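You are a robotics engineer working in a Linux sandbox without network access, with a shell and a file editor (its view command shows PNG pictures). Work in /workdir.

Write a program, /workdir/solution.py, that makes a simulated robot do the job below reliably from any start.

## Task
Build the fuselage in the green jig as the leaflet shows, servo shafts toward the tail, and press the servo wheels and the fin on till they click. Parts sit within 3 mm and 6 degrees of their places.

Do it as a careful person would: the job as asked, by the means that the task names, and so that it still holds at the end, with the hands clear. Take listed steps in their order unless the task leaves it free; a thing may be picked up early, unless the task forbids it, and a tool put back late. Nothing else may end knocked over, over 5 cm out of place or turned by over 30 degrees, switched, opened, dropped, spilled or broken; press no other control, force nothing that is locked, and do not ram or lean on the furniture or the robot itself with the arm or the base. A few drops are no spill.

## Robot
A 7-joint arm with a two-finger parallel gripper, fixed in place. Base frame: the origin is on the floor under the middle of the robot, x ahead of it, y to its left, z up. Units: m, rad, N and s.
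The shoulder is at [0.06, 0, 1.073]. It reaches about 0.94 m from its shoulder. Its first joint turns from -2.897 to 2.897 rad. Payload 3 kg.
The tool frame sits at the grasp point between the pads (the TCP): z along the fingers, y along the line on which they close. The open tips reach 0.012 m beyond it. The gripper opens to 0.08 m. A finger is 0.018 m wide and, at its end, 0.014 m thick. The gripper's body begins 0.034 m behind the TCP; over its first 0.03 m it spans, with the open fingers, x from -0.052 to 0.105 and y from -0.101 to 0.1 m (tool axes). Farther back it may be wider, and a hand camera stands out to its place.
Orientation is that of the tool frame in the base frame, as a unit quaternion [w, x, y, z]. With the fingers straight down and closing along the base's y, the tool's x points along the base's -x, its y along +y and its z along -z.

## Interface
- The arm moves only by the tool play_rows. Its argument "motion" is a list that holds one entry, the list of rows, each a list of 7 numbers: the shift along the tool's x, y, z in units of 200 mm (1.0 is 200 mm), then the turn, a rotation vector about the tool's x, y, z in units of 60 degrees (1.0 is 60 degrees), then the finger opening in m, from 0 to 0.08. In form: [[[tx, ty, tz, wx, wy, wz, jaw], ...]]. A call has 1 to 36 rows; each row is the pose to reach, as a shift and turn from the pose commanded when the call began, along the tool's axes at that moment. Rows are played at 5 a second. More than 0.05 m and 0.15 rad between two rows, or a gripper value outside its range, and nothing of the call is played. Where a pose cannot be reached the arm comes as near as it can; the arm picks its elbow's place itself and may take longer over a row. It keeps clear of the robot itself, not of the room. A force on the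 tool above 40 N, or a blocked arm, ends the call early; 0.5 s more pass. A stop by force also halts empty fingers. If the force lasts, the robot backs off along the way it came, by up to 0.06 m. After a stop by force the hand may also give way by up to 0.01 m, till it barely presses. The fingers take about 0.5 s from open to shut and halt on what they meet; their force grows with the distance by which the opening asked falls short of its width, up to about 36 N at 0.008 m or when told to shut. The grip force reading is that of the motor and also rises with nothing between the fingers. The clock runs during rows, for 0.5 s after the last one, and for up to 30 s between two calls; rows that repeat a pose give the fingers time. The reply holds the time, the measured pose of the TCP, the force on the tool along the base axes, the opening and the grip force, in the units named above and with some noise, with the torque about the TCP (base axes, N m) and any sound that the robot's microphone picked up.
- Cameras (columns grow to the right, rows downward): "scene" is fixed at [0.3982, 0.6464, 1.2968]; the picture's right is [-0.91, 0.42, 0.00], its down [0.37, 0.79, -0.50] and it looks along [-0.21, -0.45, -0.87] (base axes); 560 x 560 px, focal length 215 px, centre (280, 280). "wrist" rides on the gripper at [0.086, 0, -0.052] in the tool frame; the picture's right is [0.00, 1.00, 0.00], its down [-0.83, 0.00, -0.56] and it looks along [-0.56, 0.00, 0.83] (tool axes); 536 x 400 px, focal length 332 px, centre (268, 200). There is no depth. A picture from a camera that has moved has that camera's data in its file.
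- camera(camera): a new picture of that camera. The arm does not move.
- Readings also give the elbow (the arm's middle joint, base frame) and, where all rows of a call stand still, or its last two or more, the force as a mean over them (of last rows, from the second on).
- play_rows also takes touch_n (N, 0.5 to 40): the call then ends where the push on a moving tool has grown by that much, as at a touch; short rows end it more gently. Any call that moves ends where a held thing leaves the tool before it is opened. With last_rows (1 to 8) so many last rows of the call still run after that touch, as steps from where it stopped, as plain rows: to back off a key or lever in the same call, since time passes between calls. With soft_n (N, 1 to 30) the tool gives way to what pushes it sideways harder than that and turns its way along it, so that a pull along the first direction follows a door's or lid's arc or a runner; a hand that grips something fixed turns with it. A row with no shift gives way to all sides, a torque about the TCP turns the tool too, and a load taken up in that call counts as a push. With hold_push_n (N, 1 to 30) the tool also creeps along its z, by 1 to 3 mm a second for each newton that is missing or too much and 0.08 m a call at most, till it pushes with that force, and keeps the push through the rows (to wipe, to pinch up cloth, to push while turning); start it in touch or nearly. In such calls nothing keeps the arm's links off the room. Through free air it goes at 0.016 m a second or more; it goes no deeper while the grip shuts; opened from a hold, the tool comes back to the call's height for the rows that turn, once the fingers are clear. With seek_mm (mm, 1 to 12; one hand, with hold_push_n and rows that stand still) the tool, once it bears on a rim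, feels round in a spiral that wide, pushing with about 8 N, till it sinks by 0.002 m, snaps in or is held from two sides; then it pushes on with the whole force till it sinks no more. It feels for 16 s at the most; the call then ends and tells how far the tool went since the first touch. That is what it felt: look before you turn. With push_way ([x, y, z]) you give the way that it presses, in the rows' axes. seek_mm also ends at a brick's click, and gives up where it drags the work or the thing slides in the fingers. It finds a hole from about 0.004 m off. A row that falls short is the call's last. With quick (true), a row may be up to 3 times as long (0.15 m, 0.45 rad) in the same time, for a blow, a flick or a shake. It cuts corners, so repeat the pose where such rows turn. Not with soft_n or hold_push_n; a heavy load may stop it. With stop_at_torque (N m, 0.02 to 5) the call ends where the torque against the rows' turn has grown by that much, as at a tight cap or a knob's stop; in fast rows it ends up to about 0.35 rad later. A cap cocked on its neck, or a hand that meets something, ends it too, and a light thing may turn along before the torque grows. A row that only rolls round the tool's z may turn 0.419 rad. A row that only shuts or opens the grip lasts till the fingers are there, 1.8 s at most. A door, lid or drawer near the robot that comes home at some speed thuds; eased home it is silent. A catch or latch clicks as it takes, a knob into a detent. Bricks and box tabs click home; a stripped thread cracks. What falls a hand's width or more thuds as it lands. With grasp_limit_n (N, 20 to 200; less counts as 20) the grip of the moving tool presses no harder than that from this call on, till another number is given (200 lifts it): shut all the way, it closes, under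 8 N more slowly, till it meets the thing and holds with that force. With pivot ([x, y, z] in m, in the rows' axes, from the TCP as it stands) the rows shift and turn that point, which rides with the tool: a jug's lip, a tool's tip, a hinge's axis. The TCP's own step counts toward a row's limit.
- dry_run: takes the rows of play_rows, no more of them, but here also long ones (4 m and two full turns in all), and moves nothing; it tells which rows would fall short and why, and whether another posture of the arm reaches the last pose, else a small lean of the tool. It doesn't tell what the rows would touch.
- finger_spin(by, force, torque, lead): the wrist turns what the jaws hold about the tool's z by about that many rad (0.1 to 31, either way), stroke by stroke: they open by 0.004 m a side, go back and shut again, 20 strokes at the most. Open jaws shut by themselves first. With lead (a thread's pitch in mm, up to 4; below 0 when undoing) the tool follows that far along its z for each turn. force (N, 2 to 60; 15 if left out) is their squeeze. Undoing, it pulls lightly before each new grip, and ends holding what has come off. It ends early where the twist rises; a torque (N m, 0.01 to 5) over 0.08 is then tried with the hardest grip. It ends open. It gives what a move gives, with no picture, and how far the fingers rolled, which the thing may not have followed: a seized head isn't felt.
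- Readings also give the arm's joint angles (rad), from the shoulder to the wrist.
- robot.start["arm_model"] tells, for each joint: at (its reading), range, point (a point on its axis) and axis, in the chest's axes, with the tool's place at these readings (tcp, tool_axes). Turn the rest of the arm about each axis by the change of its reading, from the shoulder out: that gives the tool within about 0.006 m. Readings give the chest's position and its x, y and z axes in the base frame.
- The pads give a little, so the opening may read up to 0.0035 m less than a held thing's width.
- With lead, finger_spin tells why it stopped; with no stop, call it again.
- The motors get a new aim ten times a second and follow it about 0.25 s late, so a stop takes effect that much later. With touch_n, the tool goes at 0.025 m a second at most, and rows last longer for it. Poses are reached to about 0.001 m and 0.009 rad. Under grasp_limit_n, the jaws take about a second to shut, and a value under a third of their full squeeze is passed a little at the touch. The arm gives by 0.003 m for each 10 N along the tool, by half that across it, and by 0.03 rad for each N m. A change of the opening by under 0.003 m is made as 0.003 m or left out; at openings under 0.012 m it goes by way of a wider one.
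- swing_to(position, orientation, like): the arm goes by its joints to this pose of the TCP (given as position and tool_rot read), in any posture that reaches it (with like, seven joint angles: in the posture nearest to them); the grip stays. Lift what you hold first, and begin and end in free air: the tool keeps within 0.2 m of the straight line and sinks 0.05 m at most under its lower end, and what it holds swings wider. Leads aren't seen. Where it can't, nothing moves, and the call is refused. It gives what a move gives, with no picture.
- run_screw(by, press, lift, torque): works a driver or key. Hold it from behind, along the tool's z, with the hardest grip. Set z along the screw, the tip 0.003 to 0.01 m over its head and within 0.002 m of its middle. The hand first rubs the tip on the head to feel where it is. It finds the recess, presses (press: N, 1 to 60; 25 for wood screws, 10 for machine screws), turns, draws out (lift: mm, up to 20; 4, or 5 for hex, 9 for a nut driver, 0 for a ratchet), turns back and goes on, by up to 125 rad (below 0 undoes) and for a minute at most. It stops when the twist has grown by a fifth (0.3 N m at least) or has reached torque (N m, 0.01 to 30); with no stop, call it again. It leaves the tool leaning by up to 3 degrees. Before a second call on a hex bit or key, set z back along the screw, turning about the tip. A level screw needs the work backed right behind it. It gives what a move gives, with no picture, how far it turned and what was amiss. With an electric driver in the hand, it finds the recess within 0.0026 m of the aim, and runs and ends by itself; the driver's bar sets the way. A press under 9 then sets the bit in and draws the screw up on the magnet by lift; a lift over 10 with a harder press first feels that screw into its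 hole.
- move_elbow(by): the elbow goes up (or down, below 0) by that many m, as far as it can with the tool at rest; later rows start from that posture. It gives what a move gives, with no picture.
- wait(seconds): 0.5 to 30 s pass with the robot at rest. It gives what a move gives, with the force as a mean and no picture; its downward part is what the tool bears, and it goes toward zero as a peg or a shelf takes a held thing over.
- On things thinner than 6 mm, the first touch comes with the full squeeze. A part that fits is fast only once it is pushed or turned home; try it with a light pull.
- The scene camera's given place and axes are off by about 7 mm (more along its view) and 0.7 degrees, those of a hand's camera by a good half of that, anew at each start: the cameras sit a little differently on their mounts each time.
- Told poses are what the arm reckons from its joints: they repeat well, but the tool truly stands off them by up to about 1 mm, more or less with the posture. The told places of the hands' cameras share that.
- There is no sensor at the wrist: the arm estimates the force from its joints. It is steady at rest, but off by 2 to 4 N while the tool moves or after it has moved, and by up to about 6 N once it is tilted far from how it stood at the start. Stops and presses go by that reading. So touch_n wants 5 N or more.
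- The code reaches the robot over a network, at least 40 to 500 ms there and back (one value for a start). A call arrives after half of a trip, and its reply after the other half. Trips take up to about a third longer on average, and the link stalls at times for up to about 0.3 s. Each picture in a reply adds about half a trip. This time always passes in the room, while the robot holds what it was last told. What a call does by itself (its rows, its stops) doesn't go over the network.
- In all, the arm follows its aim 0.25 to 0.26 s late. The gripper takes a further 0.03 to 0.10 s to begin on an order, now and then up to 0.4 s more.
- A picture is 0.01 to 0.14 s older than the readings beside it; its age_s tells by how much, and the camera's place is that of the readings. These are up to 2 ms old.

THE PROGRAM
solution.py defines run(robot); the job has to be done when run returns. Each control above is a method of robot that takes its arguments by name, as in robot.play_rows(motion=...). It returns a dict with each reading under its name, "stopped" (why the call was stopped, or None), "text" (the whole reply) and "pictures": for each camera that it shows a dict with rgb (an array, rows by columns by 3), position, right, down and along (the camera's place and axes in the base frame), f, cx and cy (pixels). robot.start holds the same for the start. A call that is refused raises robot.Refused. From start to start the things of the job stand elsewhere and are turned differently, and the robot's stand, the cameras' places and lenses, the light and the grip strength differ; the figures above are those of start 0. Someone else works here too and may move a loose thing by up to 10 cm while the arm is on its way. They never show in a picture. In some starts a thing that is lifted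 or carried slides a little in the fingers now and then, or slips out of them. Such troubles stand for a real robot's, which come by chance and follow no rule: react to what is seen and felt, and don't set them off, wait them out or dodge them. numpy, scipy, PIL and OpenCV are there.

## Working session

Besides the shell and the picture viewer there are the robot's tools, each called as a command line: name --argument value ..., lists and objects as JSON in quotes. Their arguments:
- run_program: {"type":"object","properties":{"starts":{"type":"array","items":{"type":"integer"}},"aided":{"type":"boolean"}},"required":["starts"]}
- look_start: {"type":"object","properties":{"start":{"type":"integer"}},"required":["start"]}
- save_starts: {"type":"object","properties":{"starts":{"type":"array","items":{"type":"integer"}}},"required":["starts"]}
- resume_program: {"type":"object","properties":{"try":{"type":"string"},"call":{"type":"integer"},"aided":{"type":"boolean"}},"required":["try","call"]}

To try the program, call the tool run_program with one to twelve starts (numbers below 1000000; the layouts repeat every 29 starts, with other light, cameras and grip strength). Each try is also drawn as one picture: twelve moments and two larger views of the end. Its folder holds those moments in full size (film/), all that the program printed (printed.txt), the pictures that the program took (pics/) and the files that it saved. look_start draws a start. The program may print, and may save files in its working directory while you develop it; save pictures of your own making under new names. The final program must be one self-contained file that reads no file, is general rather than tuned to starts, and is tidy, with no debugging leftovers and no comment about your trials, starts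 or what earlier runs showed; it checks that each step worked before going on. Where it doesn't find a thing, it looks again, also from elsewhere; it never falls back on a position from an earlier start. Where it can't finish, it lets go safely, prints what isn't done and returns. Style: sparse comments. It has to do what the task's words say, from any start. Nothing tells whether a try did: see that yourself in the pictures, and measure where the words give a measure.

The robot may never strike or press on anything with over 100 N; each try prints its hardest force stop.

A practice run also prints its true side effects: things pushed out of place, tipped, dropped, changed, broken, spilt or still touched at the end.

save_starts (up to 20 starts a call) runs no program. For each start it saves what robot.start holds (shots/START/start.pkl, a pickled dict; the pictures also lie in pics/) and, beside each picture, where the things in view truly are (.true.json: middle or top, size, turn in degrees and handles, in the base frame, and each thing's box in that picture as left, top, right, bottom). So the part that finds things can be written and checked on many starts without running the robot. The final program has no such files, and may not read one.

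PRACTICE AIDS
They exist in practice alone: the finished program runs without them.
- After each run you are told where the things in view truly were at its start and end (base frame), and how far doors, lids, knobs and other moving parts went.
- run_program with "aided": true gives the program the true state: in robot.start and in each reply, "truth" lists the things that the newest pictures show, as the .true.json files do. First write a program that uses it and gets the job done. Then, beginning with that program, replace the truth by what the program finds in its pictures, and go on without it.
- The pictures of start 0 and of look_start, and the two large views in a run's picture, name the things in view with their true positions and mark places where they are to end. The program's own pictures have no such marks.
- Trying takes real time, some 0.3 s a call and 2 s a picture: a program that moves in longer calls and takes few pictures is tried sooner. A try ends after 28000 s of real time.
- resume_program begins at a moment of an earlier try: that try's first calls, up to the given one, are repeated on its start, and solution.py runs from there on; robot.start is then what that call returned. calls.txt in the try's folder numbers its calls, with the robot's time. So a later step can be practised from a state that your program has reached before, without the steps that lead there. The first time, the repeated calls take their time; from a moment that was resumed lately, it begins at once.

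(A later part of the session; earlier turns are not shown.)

```bash
cd /workdir; cat src/g_bench.py src/h_plan.py
```

```text
# ---------------------------------------------------------------- moving and looking

# target x and y, distance, azimuth from the robot's side, tilt
SURVEY = [(235, 0, 430, 0, 10), (0, -110, 340, -35, 25), (-40, 110, 380, 20, 15), (200, 150, 380, -20, 25),
          (230, -120, 330, 50, 8), (450, -100, 330, -55, 35), (600, -110, 330, 10, 5), (600, 120, 360, -25, 30),
          (430, 190, 380, 10, 20), (520, 0, 330, 60, 35), (150, 0, 330, 0, 45)]
REVIEW = [(70, 0, 240, -40, 35), (200, 0, 230, 0, 35), (220, 0, 230, 60, 20), (440, 0, 250, -30, 35), (235, 0, 430, 0, 10)]
LEAFLET_GROUND = np.array([(x, y, min(270, (y - 170) * 1.8)) for x in range(-120, 500, 6) for y in range(170, 430, 6)])
WALLS = np.array([(x, 460, 900) for x in range(-216, 720, 2)] + [(-216, y, 900) for y in range(-330, 460, 2)])
CRUISE = 75


def camera_toward(target, distance, azimuth, tilt):
    axes = turn(EZ, azimuth) @ turn(EY, tilt) @ pose(axes=np.array([-EY, -EX, -EZ]).T)
    return pose(target) @ axes @ shift(z=-distance)


class Bench:
    """What is known of the table, and the hand's moves over it, in the jig's frame."""

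    def __init__(self, robot):
        self.arm = Arm(robot)
        self.parts = kit()
        pictures = robot.start['pictures']
        self.mount = inv(self.arm.pose) @ camera_pose(pictures['wrist'])
        self.jig, _ = spot_jig([View(p, camera_pose(p)) for p in pictures.values()])
        self.drift = np.eye(4)
        self.leaflet = None
        self.held, self.hold, self.grasped, self.held_width, self.taken_from = None, None, None, 0, None

    @property
    def tool(self):
        return self.drift @ inv(self.jig) @ self.arm.pose

    def told(self, T):
        """A pose as the arm has to be given it."""
        return self.jig @ inv(self.drift) @ T

    def known(self, *without):
        return [p for p in self.parts if p.pose is not None and p is not self.held and p not in without]

    def loose_bodies(self, *without):
        return [(LEAFLET, self.leaflet)] * (self.leaflet is not None) + [(p.shape, p.pose) for p in self.known(*without)]

    def bodies(self, *without):
        return [(FIXTURES, np.eye(4)), *self.loose_bodies(*without)]

    def room(self, *without):
        clouds = [apply(T, shape.cloud) for shape, T in self.bodies(*without)]
        return Room([*clouds, WALLS] + [LEAFLET_GROUND] * (self.leaflet is None))

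    def outline(self):
        """Points on the hand and on what it holds, in the tool's frame."""
        held = [self.held.cloud(self.hold)[::4]] if self.held else []
        return np.vstack([PALM.cloud[::2], finger_points(self.arm.width)[::6], *held])

    def glide(self, goal, touch=10, pace=40):
        """A straight move that ends at a touch. Tells whether it got there."""
        done = self.arm.follow([self.told(goal)], pace, touch_n=touch)
        self.mind_grip()
        return done

    def mind_grip(self):
        if self.held and self.arm.width < max(self.held_width - 3, 0.5):
            part, self.held = self.held, None
            part.pose = self.tool @ self.hold
            part.pose[2, 3] -= max(self.room(part).gap([part.pose], part.shape.cloud, 0)[0], 0)
            raise Trouble(f'the {part.name} slipped out of the fingers')

    def rise(self, height):
        if height > 0 and not self.glide(shift(z=height) @ self.tool, 20):
            raise Trouble(f'the hand is caught: {self.arm.stopped}')

    def travel(self, goal):
        """Goes to a pose through free air: up, across by the joints, and down."""
        room, points, kinematics = self.room(), self.outline(), self.arm.kinematics
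        lifts = np.arange(0, 400, 12)

        def clear(poses):
            return room.gap(poses, points, 15, CRUISE) > 12

        def raised(T):
            poses = np.array([shift(z=h) @ T for h in lifts])
            q, strain = kinematics.solve(self.told(poses))
            return poses, q, np.flatnonzero(clear(poses) & np.isfinite(strain))

        def free(q0, q1):
            steps = np.linspace(q0, q1, 2 + int(np.abs(q1 - q0).max() / 0.03))
            return clear(inv(self.told(np.eye(4))) @ kinematics.forward(steps)[0][1:]).all()

        ends, q_ends, good_ends = raised(goal)
        for _ in range(4):
            _, q_starts, good_starts = raised(self.tool)
            q_starts[0] = self.arm.joints
            if clear([self.tool])[0]:
                good_starts = np.r_[0, good_starts[good_starts > 0]]
            pairs = sorted(itertools.product(good_starts[:2].tolist() + good_starts[2::3].tolist(),
                                             good_ends[:2].tolist() + good_ends[2::3].tolist()), key=sum)
            up, down = next(((i, j) for i, j in pairs if free(q_starts[i], q_ends[j])), (None, None))
            if not up:
                break
            self.rise(lifts[up])
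        if up != 0:
            raise Trouble('no free way for the arm')
        self.swing(self.told(ends[down]), q_ends[down])
        if down and not self.glide(goal):
            raise Trouble(f'something is in the way: {self.arm.stopped}')

    def swing(self, goal, joints, splits=2):
        try:
            self.arm.swing(goal, joints)
        except self.arm.robot.Refused as refusal:
            log('refused', refusal)  # dev
            if not splits:
                raise Trouble('the arm cannot get there') from refusal
            halfway = (self.arm.joints + joints) / 2
            self.swing(self.arm.kinematics.forward(halfway[None])[0][0], halfway, splits - 1)
            self.swing(goal, joints, splits - 1)
        self.mind_grip()
        if self.arm.stopped:
            raise Trouble(f'the swing was stopped: {self.arm.stopped}')

    def aim_camera(self, marks, distance, azimuth, tilt, *without):
        """Brings the camera to a clear view of some points, about as asked. Returns the azimuth taken."""
        target = (marks.min(0) + marks.max(0)) / 2
        toward = apply(inv(self.jig), self.arm.kinematics.point[0]) - target
        home = math.atan2(toward[1], toward[0]) / DEG
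        changes = np.array(list(itertools.product((0, 40, 100), range(-105, 106, 15), (-20, -10, 0, 10, 25))))
        cameras = np.array([camera_toward(target, *(change + (distance, home + azimuth, tilt))) for change in changes])
        tools = cameras @ inv(self.mount)
        cost = (np.abs(changes) @ (1 / 100, 1 / 70, 1 / 25) + 3 * self.room(*without).hidden(marks, cameras[:, :3, 3])
                + self.arm.kinematics.solve(self.told(tools))[1])
        cost[self.room().gap(tools, self.outline(), 15, CRUISE) <= 13] = np.inf
        if not np.isfinite(cost.min()):
            raise Trouble('no place to look from')
        self.travel(tools[cost.argmin()])
        return azimuth + changes[cost.argmin(), 1]

    def fingers(self):
        return [(FINGERS[sign], inv(self.mount) @ shift(y=sign * self.arm.width / 2)) for sign in (-1, 1)]

    def shoot(self):
        self.arm.rest()
        return self.arm.pose, self.arm.picture()

    def register(self, tool, picture):
        """The view, with its camera set right by the fixtures that it shows."""
        camera = inv(self.jig) @ tool @ self.mount
        view = View(picture, camera, self.fingers())
        held = [(self.held.shape, camera @ inv(self.mount) @ self.hold)] if self.held else []
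        fit = Fit(FIXTURES, np.eye(4), [view], self.loose_bodies() + held, camera_prior(camera, 0.7, 0.12), (6, 4, 2.5))
        self.drift = inv(fit.pose)
        view.camera = self.drift @ camera
        log('drift', difference(camera, view.camera), fit.score, fit.samples)  # dev
        return view

    def look(self):
        return self.register(*self.shoot())

    def clues(self, views, *without):
        return [Clues(view, self.loose_bodies(*without)) for view in views]

    def tour(self, stations, turned=0):
        shots = []
        for x, y, distance, azimuth, tilt in stations:
            try:
                self.aim_camera(np.array([[x, y, 25.0]]), distance - 20, azimuth + turned, tilt)
                shots.append(self.shoot())
            except Trouble as trouble:
                log('tour', trouble)  # dev
                continue
        return shots

    def find_jig(self):
        """Finds the jig and the camera's true seat, and returns views of the whole table."""
        self.arm.set_jaw(80)
        self.rise(330 - self.tool[2, 3])
        for turned in (0, 40, -40):
            shots = self.tour(SURVEY[:1], turned)
            views = [View(picture, camera_pose(picture)) for _, picture in shots]
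            self.jig, _ = spot_jig([View(p, camera_pose(p)) for p in [self.arm.picture('scene')] * bool(turned)] + views)
            shots += self.tour(SURVEY[1:], turned)
            jig, mount, score = calibrate(shots, self.jig, self.mount, self.fingers())
            log('calibrated', score, difference(self.mount, mount))  # dev
            if score > 0.4:
                self.jig, self.mount = jig, mount
                return [self.register(*shot) for shot in shots]
        raise Trouble('the jig was not found')

    def take_stock(self, views):
        """Finds the leaflet and every part that is not in its place yet."""
        self.leaflet = spot_leaflet(views)
        clues = self.clues(views, *[p for p in self.parts if not p.placed])
        wanted = sorted([p for p in self.parts if not p.placed], key=lambda p: SEARCH_ORDER.index(p.name))
        last_seen = [p.home if p.pose is None else p.pose for p in wanted]
        for part in wanted:
            part.pose = None
        for part, hint in zip(wanted, last_seen):
            if self.find(part, clues, hint):
                for clue in clues:
                    clue.add([(part.shape, part.pose)])

    def find(self, part, clues, hint=None, sure=0.7):
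        """Looks for a part where it is expected, then all over the views."""
        others, room, best = self.bodies(part), self.room(part), None
        if hint is not None:
            best = settle(part.shape, [hint], clues, others, room)
        if best is None or best.quality < sure:
            best = search(part.shape, clues, others, room, [] if best is None else [best.pose])
        log('find', part.name, best.pose, best.edges, best.colours)  # dev
        if best.found:
            part.pose = part.tidy(best.pose)
            part.prior = adjoint(inv(best.pose) @ part.pose).T @ best.prior @ adjoint(inv(best.pose) @ part.pose)
        return best.found

    def inspect(self, part):
        """Measures a part from two near views, which it returns. Looks farther afield if it is gone."""
        for effort in range(5):
            if part.pose is not None:
                before, views, azimuth = part.pose, [], -35 + 40 * effort * (-1) ** effort
                for tilt in (35, 22):
                    azimuth = self.aim_camera(part.marks(before), 160 + 0.35 * part.size, azimuth, tilt, part)
                    azimuth += 70 if azimuth < 0 else -70
                    views.append(self.look())
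                found = self.find(part, self.clues(views, part), before, 0.7 if part.size > 70 else np.inf)
                note('inspect', self, views, part)  # dev
                moved = np.linalg.norm(apply(part.pose, part.shape.middle) - apply(before, part.shape.middle))
                if found and moved < 25:
                    return views
                if found:
                    continue
                x, y, _ = apply(before, part.shape.middle)
                views = [self.register(*shot) for shot in self.tour([(x, y, 340, a, 20) for a in (-70, 0, 70)])]
                if effort < 2 and self.find(part, self.clues(views, part)):
                    continue
            self.take_stock([self.register(*shot) for shot in self.tour(SURVEY, 30 * effort * (-1) ** effort)])
        raise Trouble(f'the {part.name} was not found')


# ---------------------------------------------------------------- planning a move

class Plan:
    """A part's way from where it lies to a target pose, in one grip."""

    def __init__(self, grip, twin, target, openings, cost):
        self.grip, self.twin, self.target, self.openings, self.cost = grip, twin, target, openings, cost


def upward(tool):
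    """The direction nearest to straight up that runs along the pads."""
    return unit(EZ - tool[2, 1] * tool[:3, 1])


class Planner:
    """Finds grips for one part among all else that is on the bench."""

    def __init__(self, bench, part, *ignored):
        self.bench, self.part = bench, part
        self.room = bench.room(part, *ignored)

    def rate(self, T, grips, twin=np.eye(4)):
        """For each grip on the part at pose T: how awkward it is (inf: impossible), and the opening."""
        room, own = self.room, Room([self.part.cloud(T)])
        tools, widths = T @ twin @ np.array([g.tool for g in grips]), np.array([g.width for g in grips])
        lean = np.arccos(np.clip(-tools[:, 2, 2], -1, 1)) / DEG
        fine = (lean < 62) & (np.abs(tools[:, 2, 1]) < 0.7)
        for points in (PALM.corners, PALM.cloud):
            for obstacles in (room, own):
                fine[fine] = obstacles.gap(tools[fine], points, 4) > 2
        costs, openings = np.full(len(tools), np.inf), np.zeros(len(tools))
        for width in set(widths[fine]):
            rest = fine & (widths == width)
            rest[rest] = room.gap(tools[rest], finger_points(width), 0) > 0.5
            for play, margin, price in ((7, 4, 0), (11, 2, 0.2), (7, 1, 0.4), (4.5, 1, 0.6), (3, 1, 1.2)):
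                opening = np.clip(width + 2 * play, 12, 80)
                fits = rest.copy()
                fits[fits] = room.gap(tools[fits], finger_points(opening), margin) > 0.5
                fits[fits] = own.gap(tools[fits], finger_points(opening - 3), 0) > 0
                costs[fits], openings[fits] = price + (lean[fits] / 35) ** 2, opening
                rest &= ~fits
        fine = np.isfinite(costs)
        if fine.any():
            eyes = (tools[fine] @ self.bench.mount)[:, :3, 3] + 25 * EZ
            costs[fine] += (self.bench.arm.kinematics.solve(self.bench.told(tools[fine]))[1]
                            + room.hidden(self.part.marks(T), eyes))
        return costs, openings

    def holds(self, grips, axis=EZ, skew=0):
        """The ways to take the part from where it lies: grip, twin, cost and opening.

        With a skew the pads meet it at that angle and turn it square as they shut.
        """
        part = self.part
        spin = turn(axis @ part.pose[:3, :3], skew)
        if not grips or skew and axis[2] and self.room.gap([part.pose @ spin], part.shape.cloud, 0)[0] < -1.5:
            return []
        return [(grip, spin @ twin, cost + grip.cost + abs(skew) / 15, opening) for twin in part.twins
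                for grip, cost, opening in zip(grips, *self.rate(part.pose, grips, spin @ twin)) if np.isfinite(cost)]

    def all_holds(self):
        part = self.part
        holds = self.holds(part.grips)
        if part.size < 90 and part.axis is None:
            holds += [hold for skew in (-30, -15, 15, 30) for hold in self.holds(part.grips, EZ, skew)]
        for k in (0, 1) if part.name in BOXY else ():
            slope = math.asin(np.clip(part.pose[2, k], -1, 1)) / DEG
            if 3 < abs(slope) < 25:
                across = [grip for grip in part.grips if abs(grip.tool[k, 1]) > 0.9]
                holds += self.holds(across, unit(np.cross(EZ, part.pose[:3, k])), slope)
        return holds

    def best(self, holds, target):
        holds = sorted(holds, key=lambda hold: hold[2])
        if not holds:
            return None
        costs, openings = self.rate(target, [hold[0] for hold in holds])
        costs = costs + [hold[2] for hold in holds]
        k = costs.argmin()
        return Plan(*holds[k][:2], target, (holds[k][3], openings[k]), costs[k]) if np.isfinite(costs[k]) else None

    def final_grips(self):
        grips = [g for g in self.part.grips if self.part.way(g) is not None]
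        return [g for g, cost in zip(grips, self.rate(self.part.goal, grips)[0]) if np.isfinite(cost)]

    def direct(self):
        return self.best(self.holds(self.final_grips()), self.part.goal)

    def spots(self, attitude, count=24):
        """Poses in this attitude on bare table, the roomiest and handiest first."""
        footprint = self.part.cloud(attitude)
        lying = shift(*-apply(attitude, self.part.shape.middle)[:2], -footprint[:, 2].min()) @ attitude
        footprint = self.part.cloud(lying)[::len(footprint) // 80] * (1, 1, 0)
        places = np.array([shift(x, y) for x in range(-170, 680, 20) for y in range(-230, 330, 20)])
        poses = (places[:, None] @ np.array([turn(EZ, yaw) for yaw in range(0, 360, 30)])).reshape(-1, 4, 4)
        spread = place_all(poses, footprint)[..., :2]
        on_table = ((spread > TABLE.low[:2] + 30) & (spread < TABLE.high[:2] - 30)).all((1, 2))
        poses = poses[on_table & (self.room.gap(poses, footprint, 9) >= 0)]
        reach = np.linalg.norm(self.bench.told(poses)[:, :2, 3], axis=1)
        cost = np.abs(reach - 550) / 150 + RANDOM.random(len(poses))
        for margin in (18, 30):
            cost += self.room.gap(poses, footprint, margin) < 0
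        return poses[np.argsort(cost)[:count]] @ lying

    def aside(self, holds, face):
        """The best plan that sets the part down on a face, on free ground. It may be let go at a slant."""
        slants = [np.eye(4)] + [turn(axis, angle) for axis in (EX, EY) for angle in (-12, 12)] * (len(self.part.faces) > 1)
        plans = []
        for k, slant in enumerate(slants):
            attitude = slant @ face
            mine = sorted((h for h in holds if (attitude @ h[0].tool)[2, 2] < -0.55), key=lambda h: h[2])[:150]
            for target in self.spots(attitude, 12 if k else 24) if mine else []:
                plan = self.best(mine, target)
                if plan:
                    plan.cost += 0.5 * bool(k)
                    plans.append(plan)
            if plans and min(plan.cost for plan in plans) < 2:
                break
        return min(plans, key=lambda plan: plan.cost, default=None)

    def staging(self):
        return self.parking(self.all_holds())

    def parking(self, holds):
        """A plan for one of these holds that ends in the part's rack or on free ground, upright if it can be."""
        plan = self.best(holds, self.part.home) if self.part.home is not None else None
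        return plan or next(filter(None, (self.aside(holds, face) for face in self.part.faces)), None)
```

```bash
cd /workdir; cat src/i_build.py src/z_dev.py
```

```text
# ---------------------------------------------------------------- building

def in_hand(shape, tool, grasped, clues, others):
    """Where a held shape is, and whether it has slid since it was grasped."""
    def sighting(T, sink=0.3, pitch=0.4):
        return Sighting(shape, T, clues, others, tool_prior(inv(tool) @ T, (0.3, 0.6, sink), (0.5, pitch, 0.5)), (6, 4, 2.5))

    def slides(pitches):
        poses = np.array([shift(*-drop * upward(tool)) @ tool @ turn(EY, pitch) @ grasped
                          for drop in np.arange(-6, 30) for pitch in pitches])
        return poses[np.argsort(-Scorer(shape, clues, 0.7, 1500)(poses))[:4]]

    firm = sighting(tool @ grasped)
    slid = max((sighting(T, 1) for T in slides([0])), key=lambda s: s.quality)
    log('  firm', firm.edges, firm.colours, 'slid', slid.edges, slid.colours, apart(firm.pose, slid.pose)[0])  # dev
    if slid.edges > firm.edges + 0.1 and slid.colours > firm.colours - 0.1:
        firm = slid
    if firm.edges < 0.35:
        slid = max((sighting(T, 1, 2) for T in slides(range(-45, 46, 3))), key=lambda s: s.quality)
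        log('  pivot', slid.edges, slid.colours, apart(firm.pose, slid.pose))  # dev
        if slid.edges > firm.edges + 0.2:
            firm = slid
    return firm.pose, max(apart(tool @ grasped, firm.pose)) > 2


class Fitting:
    """The last few centimetres of the held part's way home."""

    def __init__(self, bench, way):
        self.bench, self.arm, self.part, self.way = bench, bench.arm, bench.held, way
        tree, self.bases = cKDTree(self.part.cloud(self.part.goal)), {}
        for base in bench.parts:
            if base.placed and base.name in self.part.rests_on:
                points = base.shape.cloud[tree.query(base.cloud(base.goal))[0] < 3]
                if len(points):
                    self.bases[base] = points.mean(0)

    def offsets(self):
        """How far the parts that hold this one are off their goals, where they hold it."""
        return np.array([apply(b.pose, p) - apply(b.goal, p) for b, p in self.bases.items()] or [np.zeros(3)])

    def short_of(self, distance):
        return shift(*self.offsets().mean(0) - distance * self.way) @ self.part.goal @ inv(self.bench.hold)

    def missing(self):
        return self.way @ (self.short_of(0) - self.bench.tool)[:3, 3]

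    def line_up(self):
        bench, travel = self.bench, self.part.travel
        for looks in range(5):
            if bench.sight(self.bases):
                bench.glide(shift(z=15) @ self.short_of(travel + 9))
            elif not bench.glide(self.short_of(travel + (2 if looks else 9))):
                bench.rise(15)
            elif looks:
                log('lined up', difference(self.short_of(travel + 2), bench.tool))  # dev
                return
        raise Trouble(f'the {self.part.name} cannot be lined up')

    def push(self, distance, force=9, pace=1.2):
        path = [self.short_of(d) for d in (self.missing() - 0.8, distance)]
        self.arm.follow([self.bench.told(T) for T in path], pace, touch_n=force)
        self.bench.mind_grip()
        log('pushed', self.missing(), self.arm.force, difference(self.short_of(0), self.bench.tool))  # dev

    def bear_down(self, force, **options):
        way = list(map(float, self.way @ self.bench.tool[:3, :3]))
        aim = self.arm.pose if options else self.bench.told(self.short_of(self.missing()))
        self.arm.play([aim] * 5, hold_push_n=force, push_way=way, **options)
        self.bench.mind_grip()
        log('bore', force, options, self.missing(), self.arm.force, difference(self.short_of(0), self.bench.tool))  # dev

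    def lower(self):
        short = 2.3 if self.part.clicks else 1.5
        self.push(-2.7)
        if self.missing() > short:
            self.bench.sight()
        if self.missing() > short:
            self.bear_down(10 if self.part.clicks else 12, seek_mm=3)
        return self.missing() <= max(short, min(self.part.travel - 5, 5))

    def press(self):
        """Pushes harder and harder till the part clicks, then eases off."""
        snaps, forces = self.arm.snaps, []
        down = self.lower()
        for force in (15, 20, 25, 30, 30) if down else ():
            if self.arm.snaps == snaps:
                self.bear_down(force)
                forces.append(force)
        for force in [*forces[-3::-2], 4]:
            self.bear_down(force)
        self.part.clicked = self.arm.snaps > snaps
        return down or self.part.clicked

    def thread(self):
        """Goes a little way into each hole and looks whether that has pushed the sides along."""
        for before, after in ((None, 68), (23, 10)):
            if before:
                self.push(before, pace=3)
                self.bench.sight(self.bases)
            earlier = self.offsets()
            self.push(after)
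            self.bench.sight(self.bases, 2.5)
            log('threaded', self.offsets() - earlier)  # dev
            if ((self.offsets() - earlier) @ self.way).max() > 3:
                return False
        self.push(self.offsets().mean(0) @ self.way)
        return self.missing() < 3

    def back_off(self):
        self.bench.glide(shift(*-self.way * (self.part.travel + 12 - self.missing())) @ self.bench.tool, 25)


class Builder(Bench):
    """Takes the parts one by one and puts them in their places."""

    def grasp(self, part, plan, views):
        self.arm.set_jaw(plan.openings[0])
        grasp = part.pose @ plan.twin @ plan.grip.tool
        self.travel(shift(*30 * upward(grasp)) @ grasp)
        view, others = self.look(), self.bodies(part)
        now = Sighting(part.shape, part.pose, self.clues([view], part), others, stiffness(0.7, 1))
        log('pre-grasp', now.edges, now.colours, difference(part.pose, now.pose))  # dev
        if now.quality < 0.35 and not np.allclose(part.doubted, grasp[:3, 3], atol=6):
            note('moved', self, [view], part)  # dev
            part.doubted = grasp[:3, 3]
            raise Trouble(f'the {part.name} has moved')
        part.pose = Fit(part.shape, part.pose, [*views, view], others, part.prior + stiffness(2, 2), (4, 2.5)).pose
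        note('pre-grasp', self, [view], part)  # dev
        grasp = part.pose @ plan.twin @ plan.grip.tool
        up = upward(grasp)
        low = self.room(part).gap([grasp], finger_points(plan.grip.width), 0)[0] < 2.5
        if not self.glide(shift(*18 * up) @ grasp):
            raise Trouble(f'the hand met something by the {part.name}')
        self.glide(shift(*-5 * low * up) @ grasp, 7 if low else 10, 2)
        x, _, z, _, pitch, _ = difference(self.tool, grasp)
        log('down', low, self.tool[2, 3], self.arm.force, difference(self.tool, grasp))  # dev
        if z > 2.5:
            raise Trouble(f'the fingers met something by the {part.name}')
        self.arm.set_jaw(0)
        self.arm.rest()
        log('gripped', self.arm.width, plan.grip.width, self.arm.force, difference(self.tool, grasp))  # dev
        if not max(plan.grip.width - 4, 0.7) < self.arm.width < plan.grip.width + 1.5:
            self.arm.set_jaw(plan.openings[0])
            raise Trouble(f'the grip on the {part.name} failed')
        self.held, self.held_width = part, self.arm.width
        self.hold = self.grasped = pose((x, 0, z), rotation(pitch * EY)) @ inv(plan.grip.tool)
        self.taken_from = self.tool @ self.hold

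    def pick(self, part, plan, views):
        self.grasp(part, plan, views)
        self.rise(25)

    def sight(self, bases=(), play=0.5):
        """Measures the held part in the hand, and those that it is to rest on. Tells whether it slid."""
        part, view = self.held, self.look()
        tool = self.tool
        part.pose, slid = in_hand(part.shape, tool, self.grasped, self.clues([view]), self.bodies())
        log('in hand', slid, adjoint(self.hold) @ difference(tool @ self.grasped, part.pose))  # dev
        self.hold = inv(tool) @ part.pose
        if slid:
            self.grasped = self.hold
        for base in bases:
            others = self.bodies(base) + [(part.shape, part.pose)]
            fit = Fit(base.shape, base.pose, [view], others, stiffness((0.5, play, 0.2), (0.6 * play, 0.3, 0.3)), (8 * play, 2.5))
            base.pose = fit.pose
            log('base', base.name, fit.score, difference(base.goal, base.pose))  # dev
        note('sight', self, [view], part)  # dev
        return slid

    def seat(self, part, plan):
        fitting = Fitting(self, part.way(plan.grip))
        insert = fitting.press if part.clicks else fitting.thread if part.axis == 1 else fitting.lower
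        self.travel(shift(z=25) @ fitting.short_of(part.travel + 9))
        for attempt in range(3):
            fitting.line_up()
            if insert():
                self.centre()
                return self.release(plan.openings[1])
            fitting.back_off()
        raise Trouble(f'the {part.name} does not go in')

    def centre(self):
        """Takes up the play that the held part, and all that it sits in, has in the jig."""
        for _ in range(2):
            middle = self.held.shape.middle
            off = (apply(self.held.goal, middle) - apply(self.tool @ self.hold, middle)) * (1, 1, 0)
            log('centre', off)  # dev
            if np.linalg.norm(off) < 0.8 or not self.glide(shift(*off) @ self.tool, 8, 1):
                return

    def release(self, opening):
        self.held.pose, self.held = self.tool @ self.hold, None
        self.arm.set_jaw(opening)
        self.rise(30)

    def set_down(self, plan):
        self.travel(shift(z=35) @ plan.target @ inv(self.hold))
        self.sight()
        self.glide(shift(z=12) @ plan.target @ inv(self.hold))
        self.glide(shift(z=-4) @ plan.target @ inv(self.hold), 6, 1.5)
        log('set down', difference(plan.target, self.tool @ self.hold))  # dev
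        part = self.held
        self.release(plan.openings[1])
        part.pose = levelled(part.shape, part.pose)

    def check(self, part):
        """Tells whether the part is seen in its place."""
        views = [self.look()]
        self.aim_camera(part.marks(part.goal), 160 + 0.35 * part.size, 0, 40, part)
        views.append(self.look())
        clues = self.clues(views, part)
        seen = Sighting(part.shape, part.pose, clues, self.bodies(part), stiffness(1.5, 2))
        part.pose = part.tidy(seen.pose)
        log('check', part.name, seen.edges, seen.colours, difference(part.goal, part.pose))  # dev
        note('check', self, views, part)  # dev
        return seen.found and part.within(2.2, 4)

    def nudge(self, part, views):
        """Shifts a part that sits a little off, without lifting it."""
        planner = Planner(self, part)
        holds = planner.holds(part.grips)
        if not holds:
            raise Trouble(f'the {part.name} cannot be gripped')
        grip, twin, cost, opening = min(holds, key=lambda hold: hold[2])
        self.grasp(part, Plan(grip, twin, part.goal, (opening, opening), cost), views)
        self.centre()
        self.release(opening)

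    def thumb(self, part):
        """Presses a part that has not clicked yet with the shut fingertips."""
        cloud = part.cloud()
        top = cloud[cloud[:, 2] > cloud[:, 2].max() - 1].mean(0)
        tools = np.array([shift(*top + TIP * EZ) @ turn(EZ, yaw) @ DOWN for yaw in range(0, 360, 45)])
        tool = tools[self.arm.kinematics.solve(self.told(tools))[1].argmin()]
        self.arm.set_jaw(0)
        self.travel(shift(z=8) @ tool)
        self.glide(shift(z=-4) @ tool, 8, 1.5)
        snaps = self.arm.snaps
        for force in (15, 20, 25, 30, 30):
            if self.arm.snaps == snaps:
                self.arm.play([self.told(shift(z=self.tool[2, 3] - tool[2, 3]) @ tool)] * 5, hold_push_n=force)
        self.arm.follow([self.told(shift(z=40) @ self.tool)], 8)
        part.clicked = self.arm.snaps > snaps

    def move_aside(self, part):
        views = self.inspect(part)
        plan = Planner(self, part).staging()
        if plan is None:
            raise Trouble(f'the {part.name} cannot be gripped')
        log('aside', part.name, plan.target, plan.grip.tool, plan.grip.width, plan.openings, plan.cost)  # dev
        self.pick(part, plan, views)
        self.set_down(plan)

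    def in_the_way(self, part):
        """The loose parts that lie on this one, or where an earlier part has to go."""
        below, blockers = Room([part.cloud()]), []
        for other in self.known(part):
            points = other.cloud()[::3]
            under = below.height(points, 1)
            covers = (under > 0).sum() > 3 and np.median((points[:, 2] - under)[under > 0]) > 0
            sites = [p.cloud(p.goal) for p in self.parts[:self.parts.index(other)] if not p.placed]
            high = [(site, points[points[:, 2] > site[:, 2].min() - 4]) for site in sites]
            if not other.placed and (covers or any(
                    (cKDTree(site[:, :2]).query(mine[:, :2])[0] < 6).any() for site, mine in high)):
                blockers.append(other)
        return blockers

    def advance(self, part):
        """One step toward having the part in its place."""
        blockers = self.in_the_way(part) if part.pose is not None else []
        if blockers:
            return self.move_aside(max(blockers, key=lambda p: p.cloud()[:, 2].min()))
        views = self.inspect(part)
        if part.within(5, 5) and abs(part.pose[2, 3] - part.goal[2, 3]) < 1.2 + part.clicks:
            if part.clicks and not part.clicked:
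                self.thumb(part)
            elif not part.within(2.2, 4) and (part.within(5, 4) or part.clicked):
                self.nudge(part, views)
            else:
                part.placed = part.within(2.2, 5)
            if part.within(5, 4) or part.placed or part.clicked:
                return
        plan = Planner(self, part).direct()
        if plan is None:
            return self.move_aside(part)
        log('plan', plan.grip.tool, plan.grip.width, plan.openings, plan.cost)  # dev
        self.pick(part, plan, views)
        self.seat(part, plan)
        part.placed = self.check(part) and part.clicked == part.clicks

    def recover(self):
        """Frees the hand after a step that went wrong. What it holds is parked, or put back where it was."""
        for attempt in range(3):
            try:
                if self.held:
                    grip, opening = Grip(inv(self.hold), self.held_width, 0), self.held_width + 14
                    back = Plan(grip, np.eye(4), self.taken_from, (opening, opening), 0)
                    self.set_down(attempt < 2 and Planner(self, self.held).parking([(grip, np.eye(4), 0, 0)]) or back)
                return self.rise(30)
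            except Trouble as trouble:
                log('TROUBLE again', trouble)  # dev
                continue
        if self.held:
            self.glide(shift(z=-self.tool[2, 3]) @ self.tool, 7, 3)
            self.release(self.held_width + 14)

    def review(self):
        """Looks over the whole fuselage and marks the parts that are out of place."""
        views = [self.register(*shot) for shot in self.tour(REVIEW)]
        for part in self.parts:
            seen = Sighting(part.shape, part.pose, best_views(self.clues(views, part), part.shape, part.pose),
                            self.bodies(part), stiffness(1, 1.5))
            part.pose = part.tidy(seen.pose)
            log('review', part.name, seen.edges, seen.colours, part.error())  # dev
        note('review', self, views, part)  # dev

    def build(self):
        if self.leaflet is None:
            self.take_stock(self.find_jig())
        for part in self.parts:
            for attempt in range(7):
                if part.placed:
                    break
                checkpoint(self, part)  # dev
                try:
                    self.advance(part)
                except Trouble as trouble:
                    log('TROUBLE', trouble)  # dev
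                    self.recover()
            if not part.placed:
                print('Not done:', part.name)
                break
        checkpoint(self, part)  # dev
        self.review()


def run(robot):
    builder = restore(robot) or Builder(robot)  # dev
    if dev_build(builder): return  # dev
    builder.build()
import os, pickle, time, glob
_ST = {'robot': None, 'pics': 0, 't0': time.time(), 'on': False}
def _fmt(a):
    if isinstance(a, np.ndarray) and a.shape == (4, 4):
        return '(%.1f %.1f %.1f|%.1f %.1f %.1f)' % (*a[:3, 3], *Rotation.from_matrix(a[:3, :3]).as_euler('ZYX', degrees=True))
    if isinstance(a, np.ndarray) and a.shape == (6,):
        return '[%.1f %.1f %.1f|%.1f %.1f %.1f]' % (*a[:3], *a[3:] / DEG)
    if isinstance(a, np.ndarray): return str(a.round(1).tolist())
    if isinstance(a, (float, np.floating)): return '%.2f' % a
    if isinstance(a, tuple): return '(' + ' '.join(map(_fmt, a)) + ')'
    return str(a).replace('\n', ' / ')
def log(*a):
    if _ST['on']:
        with open('log.txt', 'a') as f: f.write('%d %s\n' % (_ST['robot'].calls, ' '.join(map(_fmt, a))))
def note(label, bench, views, part):
    if not _ST['on']: return
    rec = dict(label=label, call=_ST['robot'].calls, part=bench.parts.index(part), leaflet=bench.leaflet, mount=bench.mount, jig=bench.jig,
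               poses=[p.pose for p in bench.parts], hold=bench.hold if bench.held else None, grasped=getattr(bench, 'grasped', None), tool=bench.tool,
               views=[(cv2.imencode('.png', v.rgb)[1], v.f, v.centre, v.camera, [T for s, T in v.hand]) for v in views])
    with open('notes.pkl', 'ab') as f: pickle.dump(rec, f)
class _Spy:
    def __init__(s, robot): s.r, s.calls, s.start, s.Refused, s.clock, s.truth = robot, 0, robot.start, robot.Refused, 0, None
    def __getattr__(s, name):
        def call(**k):
            s.calls += 1
            r = getattr(s.r, name)(**k); s.clock = r.get('clock', s.clock)
            if r.get('truth') is not None:
                with open('truth.pkl', 'ab') as f: pickle.dump((s.calls, r['truth']), f)
            why = (r.get('stopped') or '').split(':', 1)[-1].split(';')[0].strip()
            why = 'TOUCH' if 'as much as was asked' in why else why[:70]
            if why or r.get('heard'): log('!!', name, why, r.get('heard') or '')
            return r
        return call
def checkpoint(b, part):
    b.arm.rest()
    r = _ST['robot']
    log('=====', b.parts.index(part), part.name, 'clock', r.clock, 'cpu', time.process_time(), 'real', time.time() - _ST['t0'])
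    st = dict(calls=r.calls, clock=r.clock, pos=b.arm.pose, kin=dict(b.arm.kinematics.__dict__), jaw=b.arm.jaw,
              bench={k: getattr(b, k) for k in ('mount', 'jig', 'drift', 'leaflet')}, parts=[(p.pose, p.placed) for p in b.parts], clicked=[p.clicked for p in b.parts])
    pickle.dump(st, open('state%04d.pkl' % r.calls, 'wb'))
    if os.path.exists('/workdir/STOP') and eval(open('/workdir/STOP').read(), dict(i=b.parts.index(part), c=r.calls)): raise _Stop
class _Stop(BaseException): pass
def restore(robot):
    spy = _ST['robot'] = _Spy(robot); _ST['on'] = True
    if robot.start.get('clock', 0) < 1: return Builder(spy)
    for f in sorted(glob.glob('/workdir/runs/*/state*.pkl'))[::-1]:
        st = pickle.load(open(f, 'rb'))
        if abs(st['clock'] - robot.start['clock']) < 1.0 and np.abs(st['pos'][:3, 3] - np.array(robot.start['position']) * 1000).max() < 0.35: break
    else: raise RuntimeError('no state')
    b = Builder.__new__(Builder); b.arm = Arm.__new__(Arm); b.arm.robot = spy; spy.calls = st['calls']
    b.arm.kinematics = Kinematics.__new__(Kinematics); b.arm.kinematics.__dict__.update(st['kin']); b.arm.snaps = 0; b.arm.read(robot.start); b.arm.jaw = st['jaw']
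    b.__dict__.update(st['bench']); b.parts = kit(); b.held = b.hold = None
    for p, (T, placed) in zip(b.parts, st['parts']): p.pose, p.placed = T, placed
    for p, c in zip(b.parts, st.get('clicked', [p.placed for p in b.parts])): p.clicked = c
    return b
def dev_build(b):
    try: b.build()
    except _Stop: pass
    return True
```

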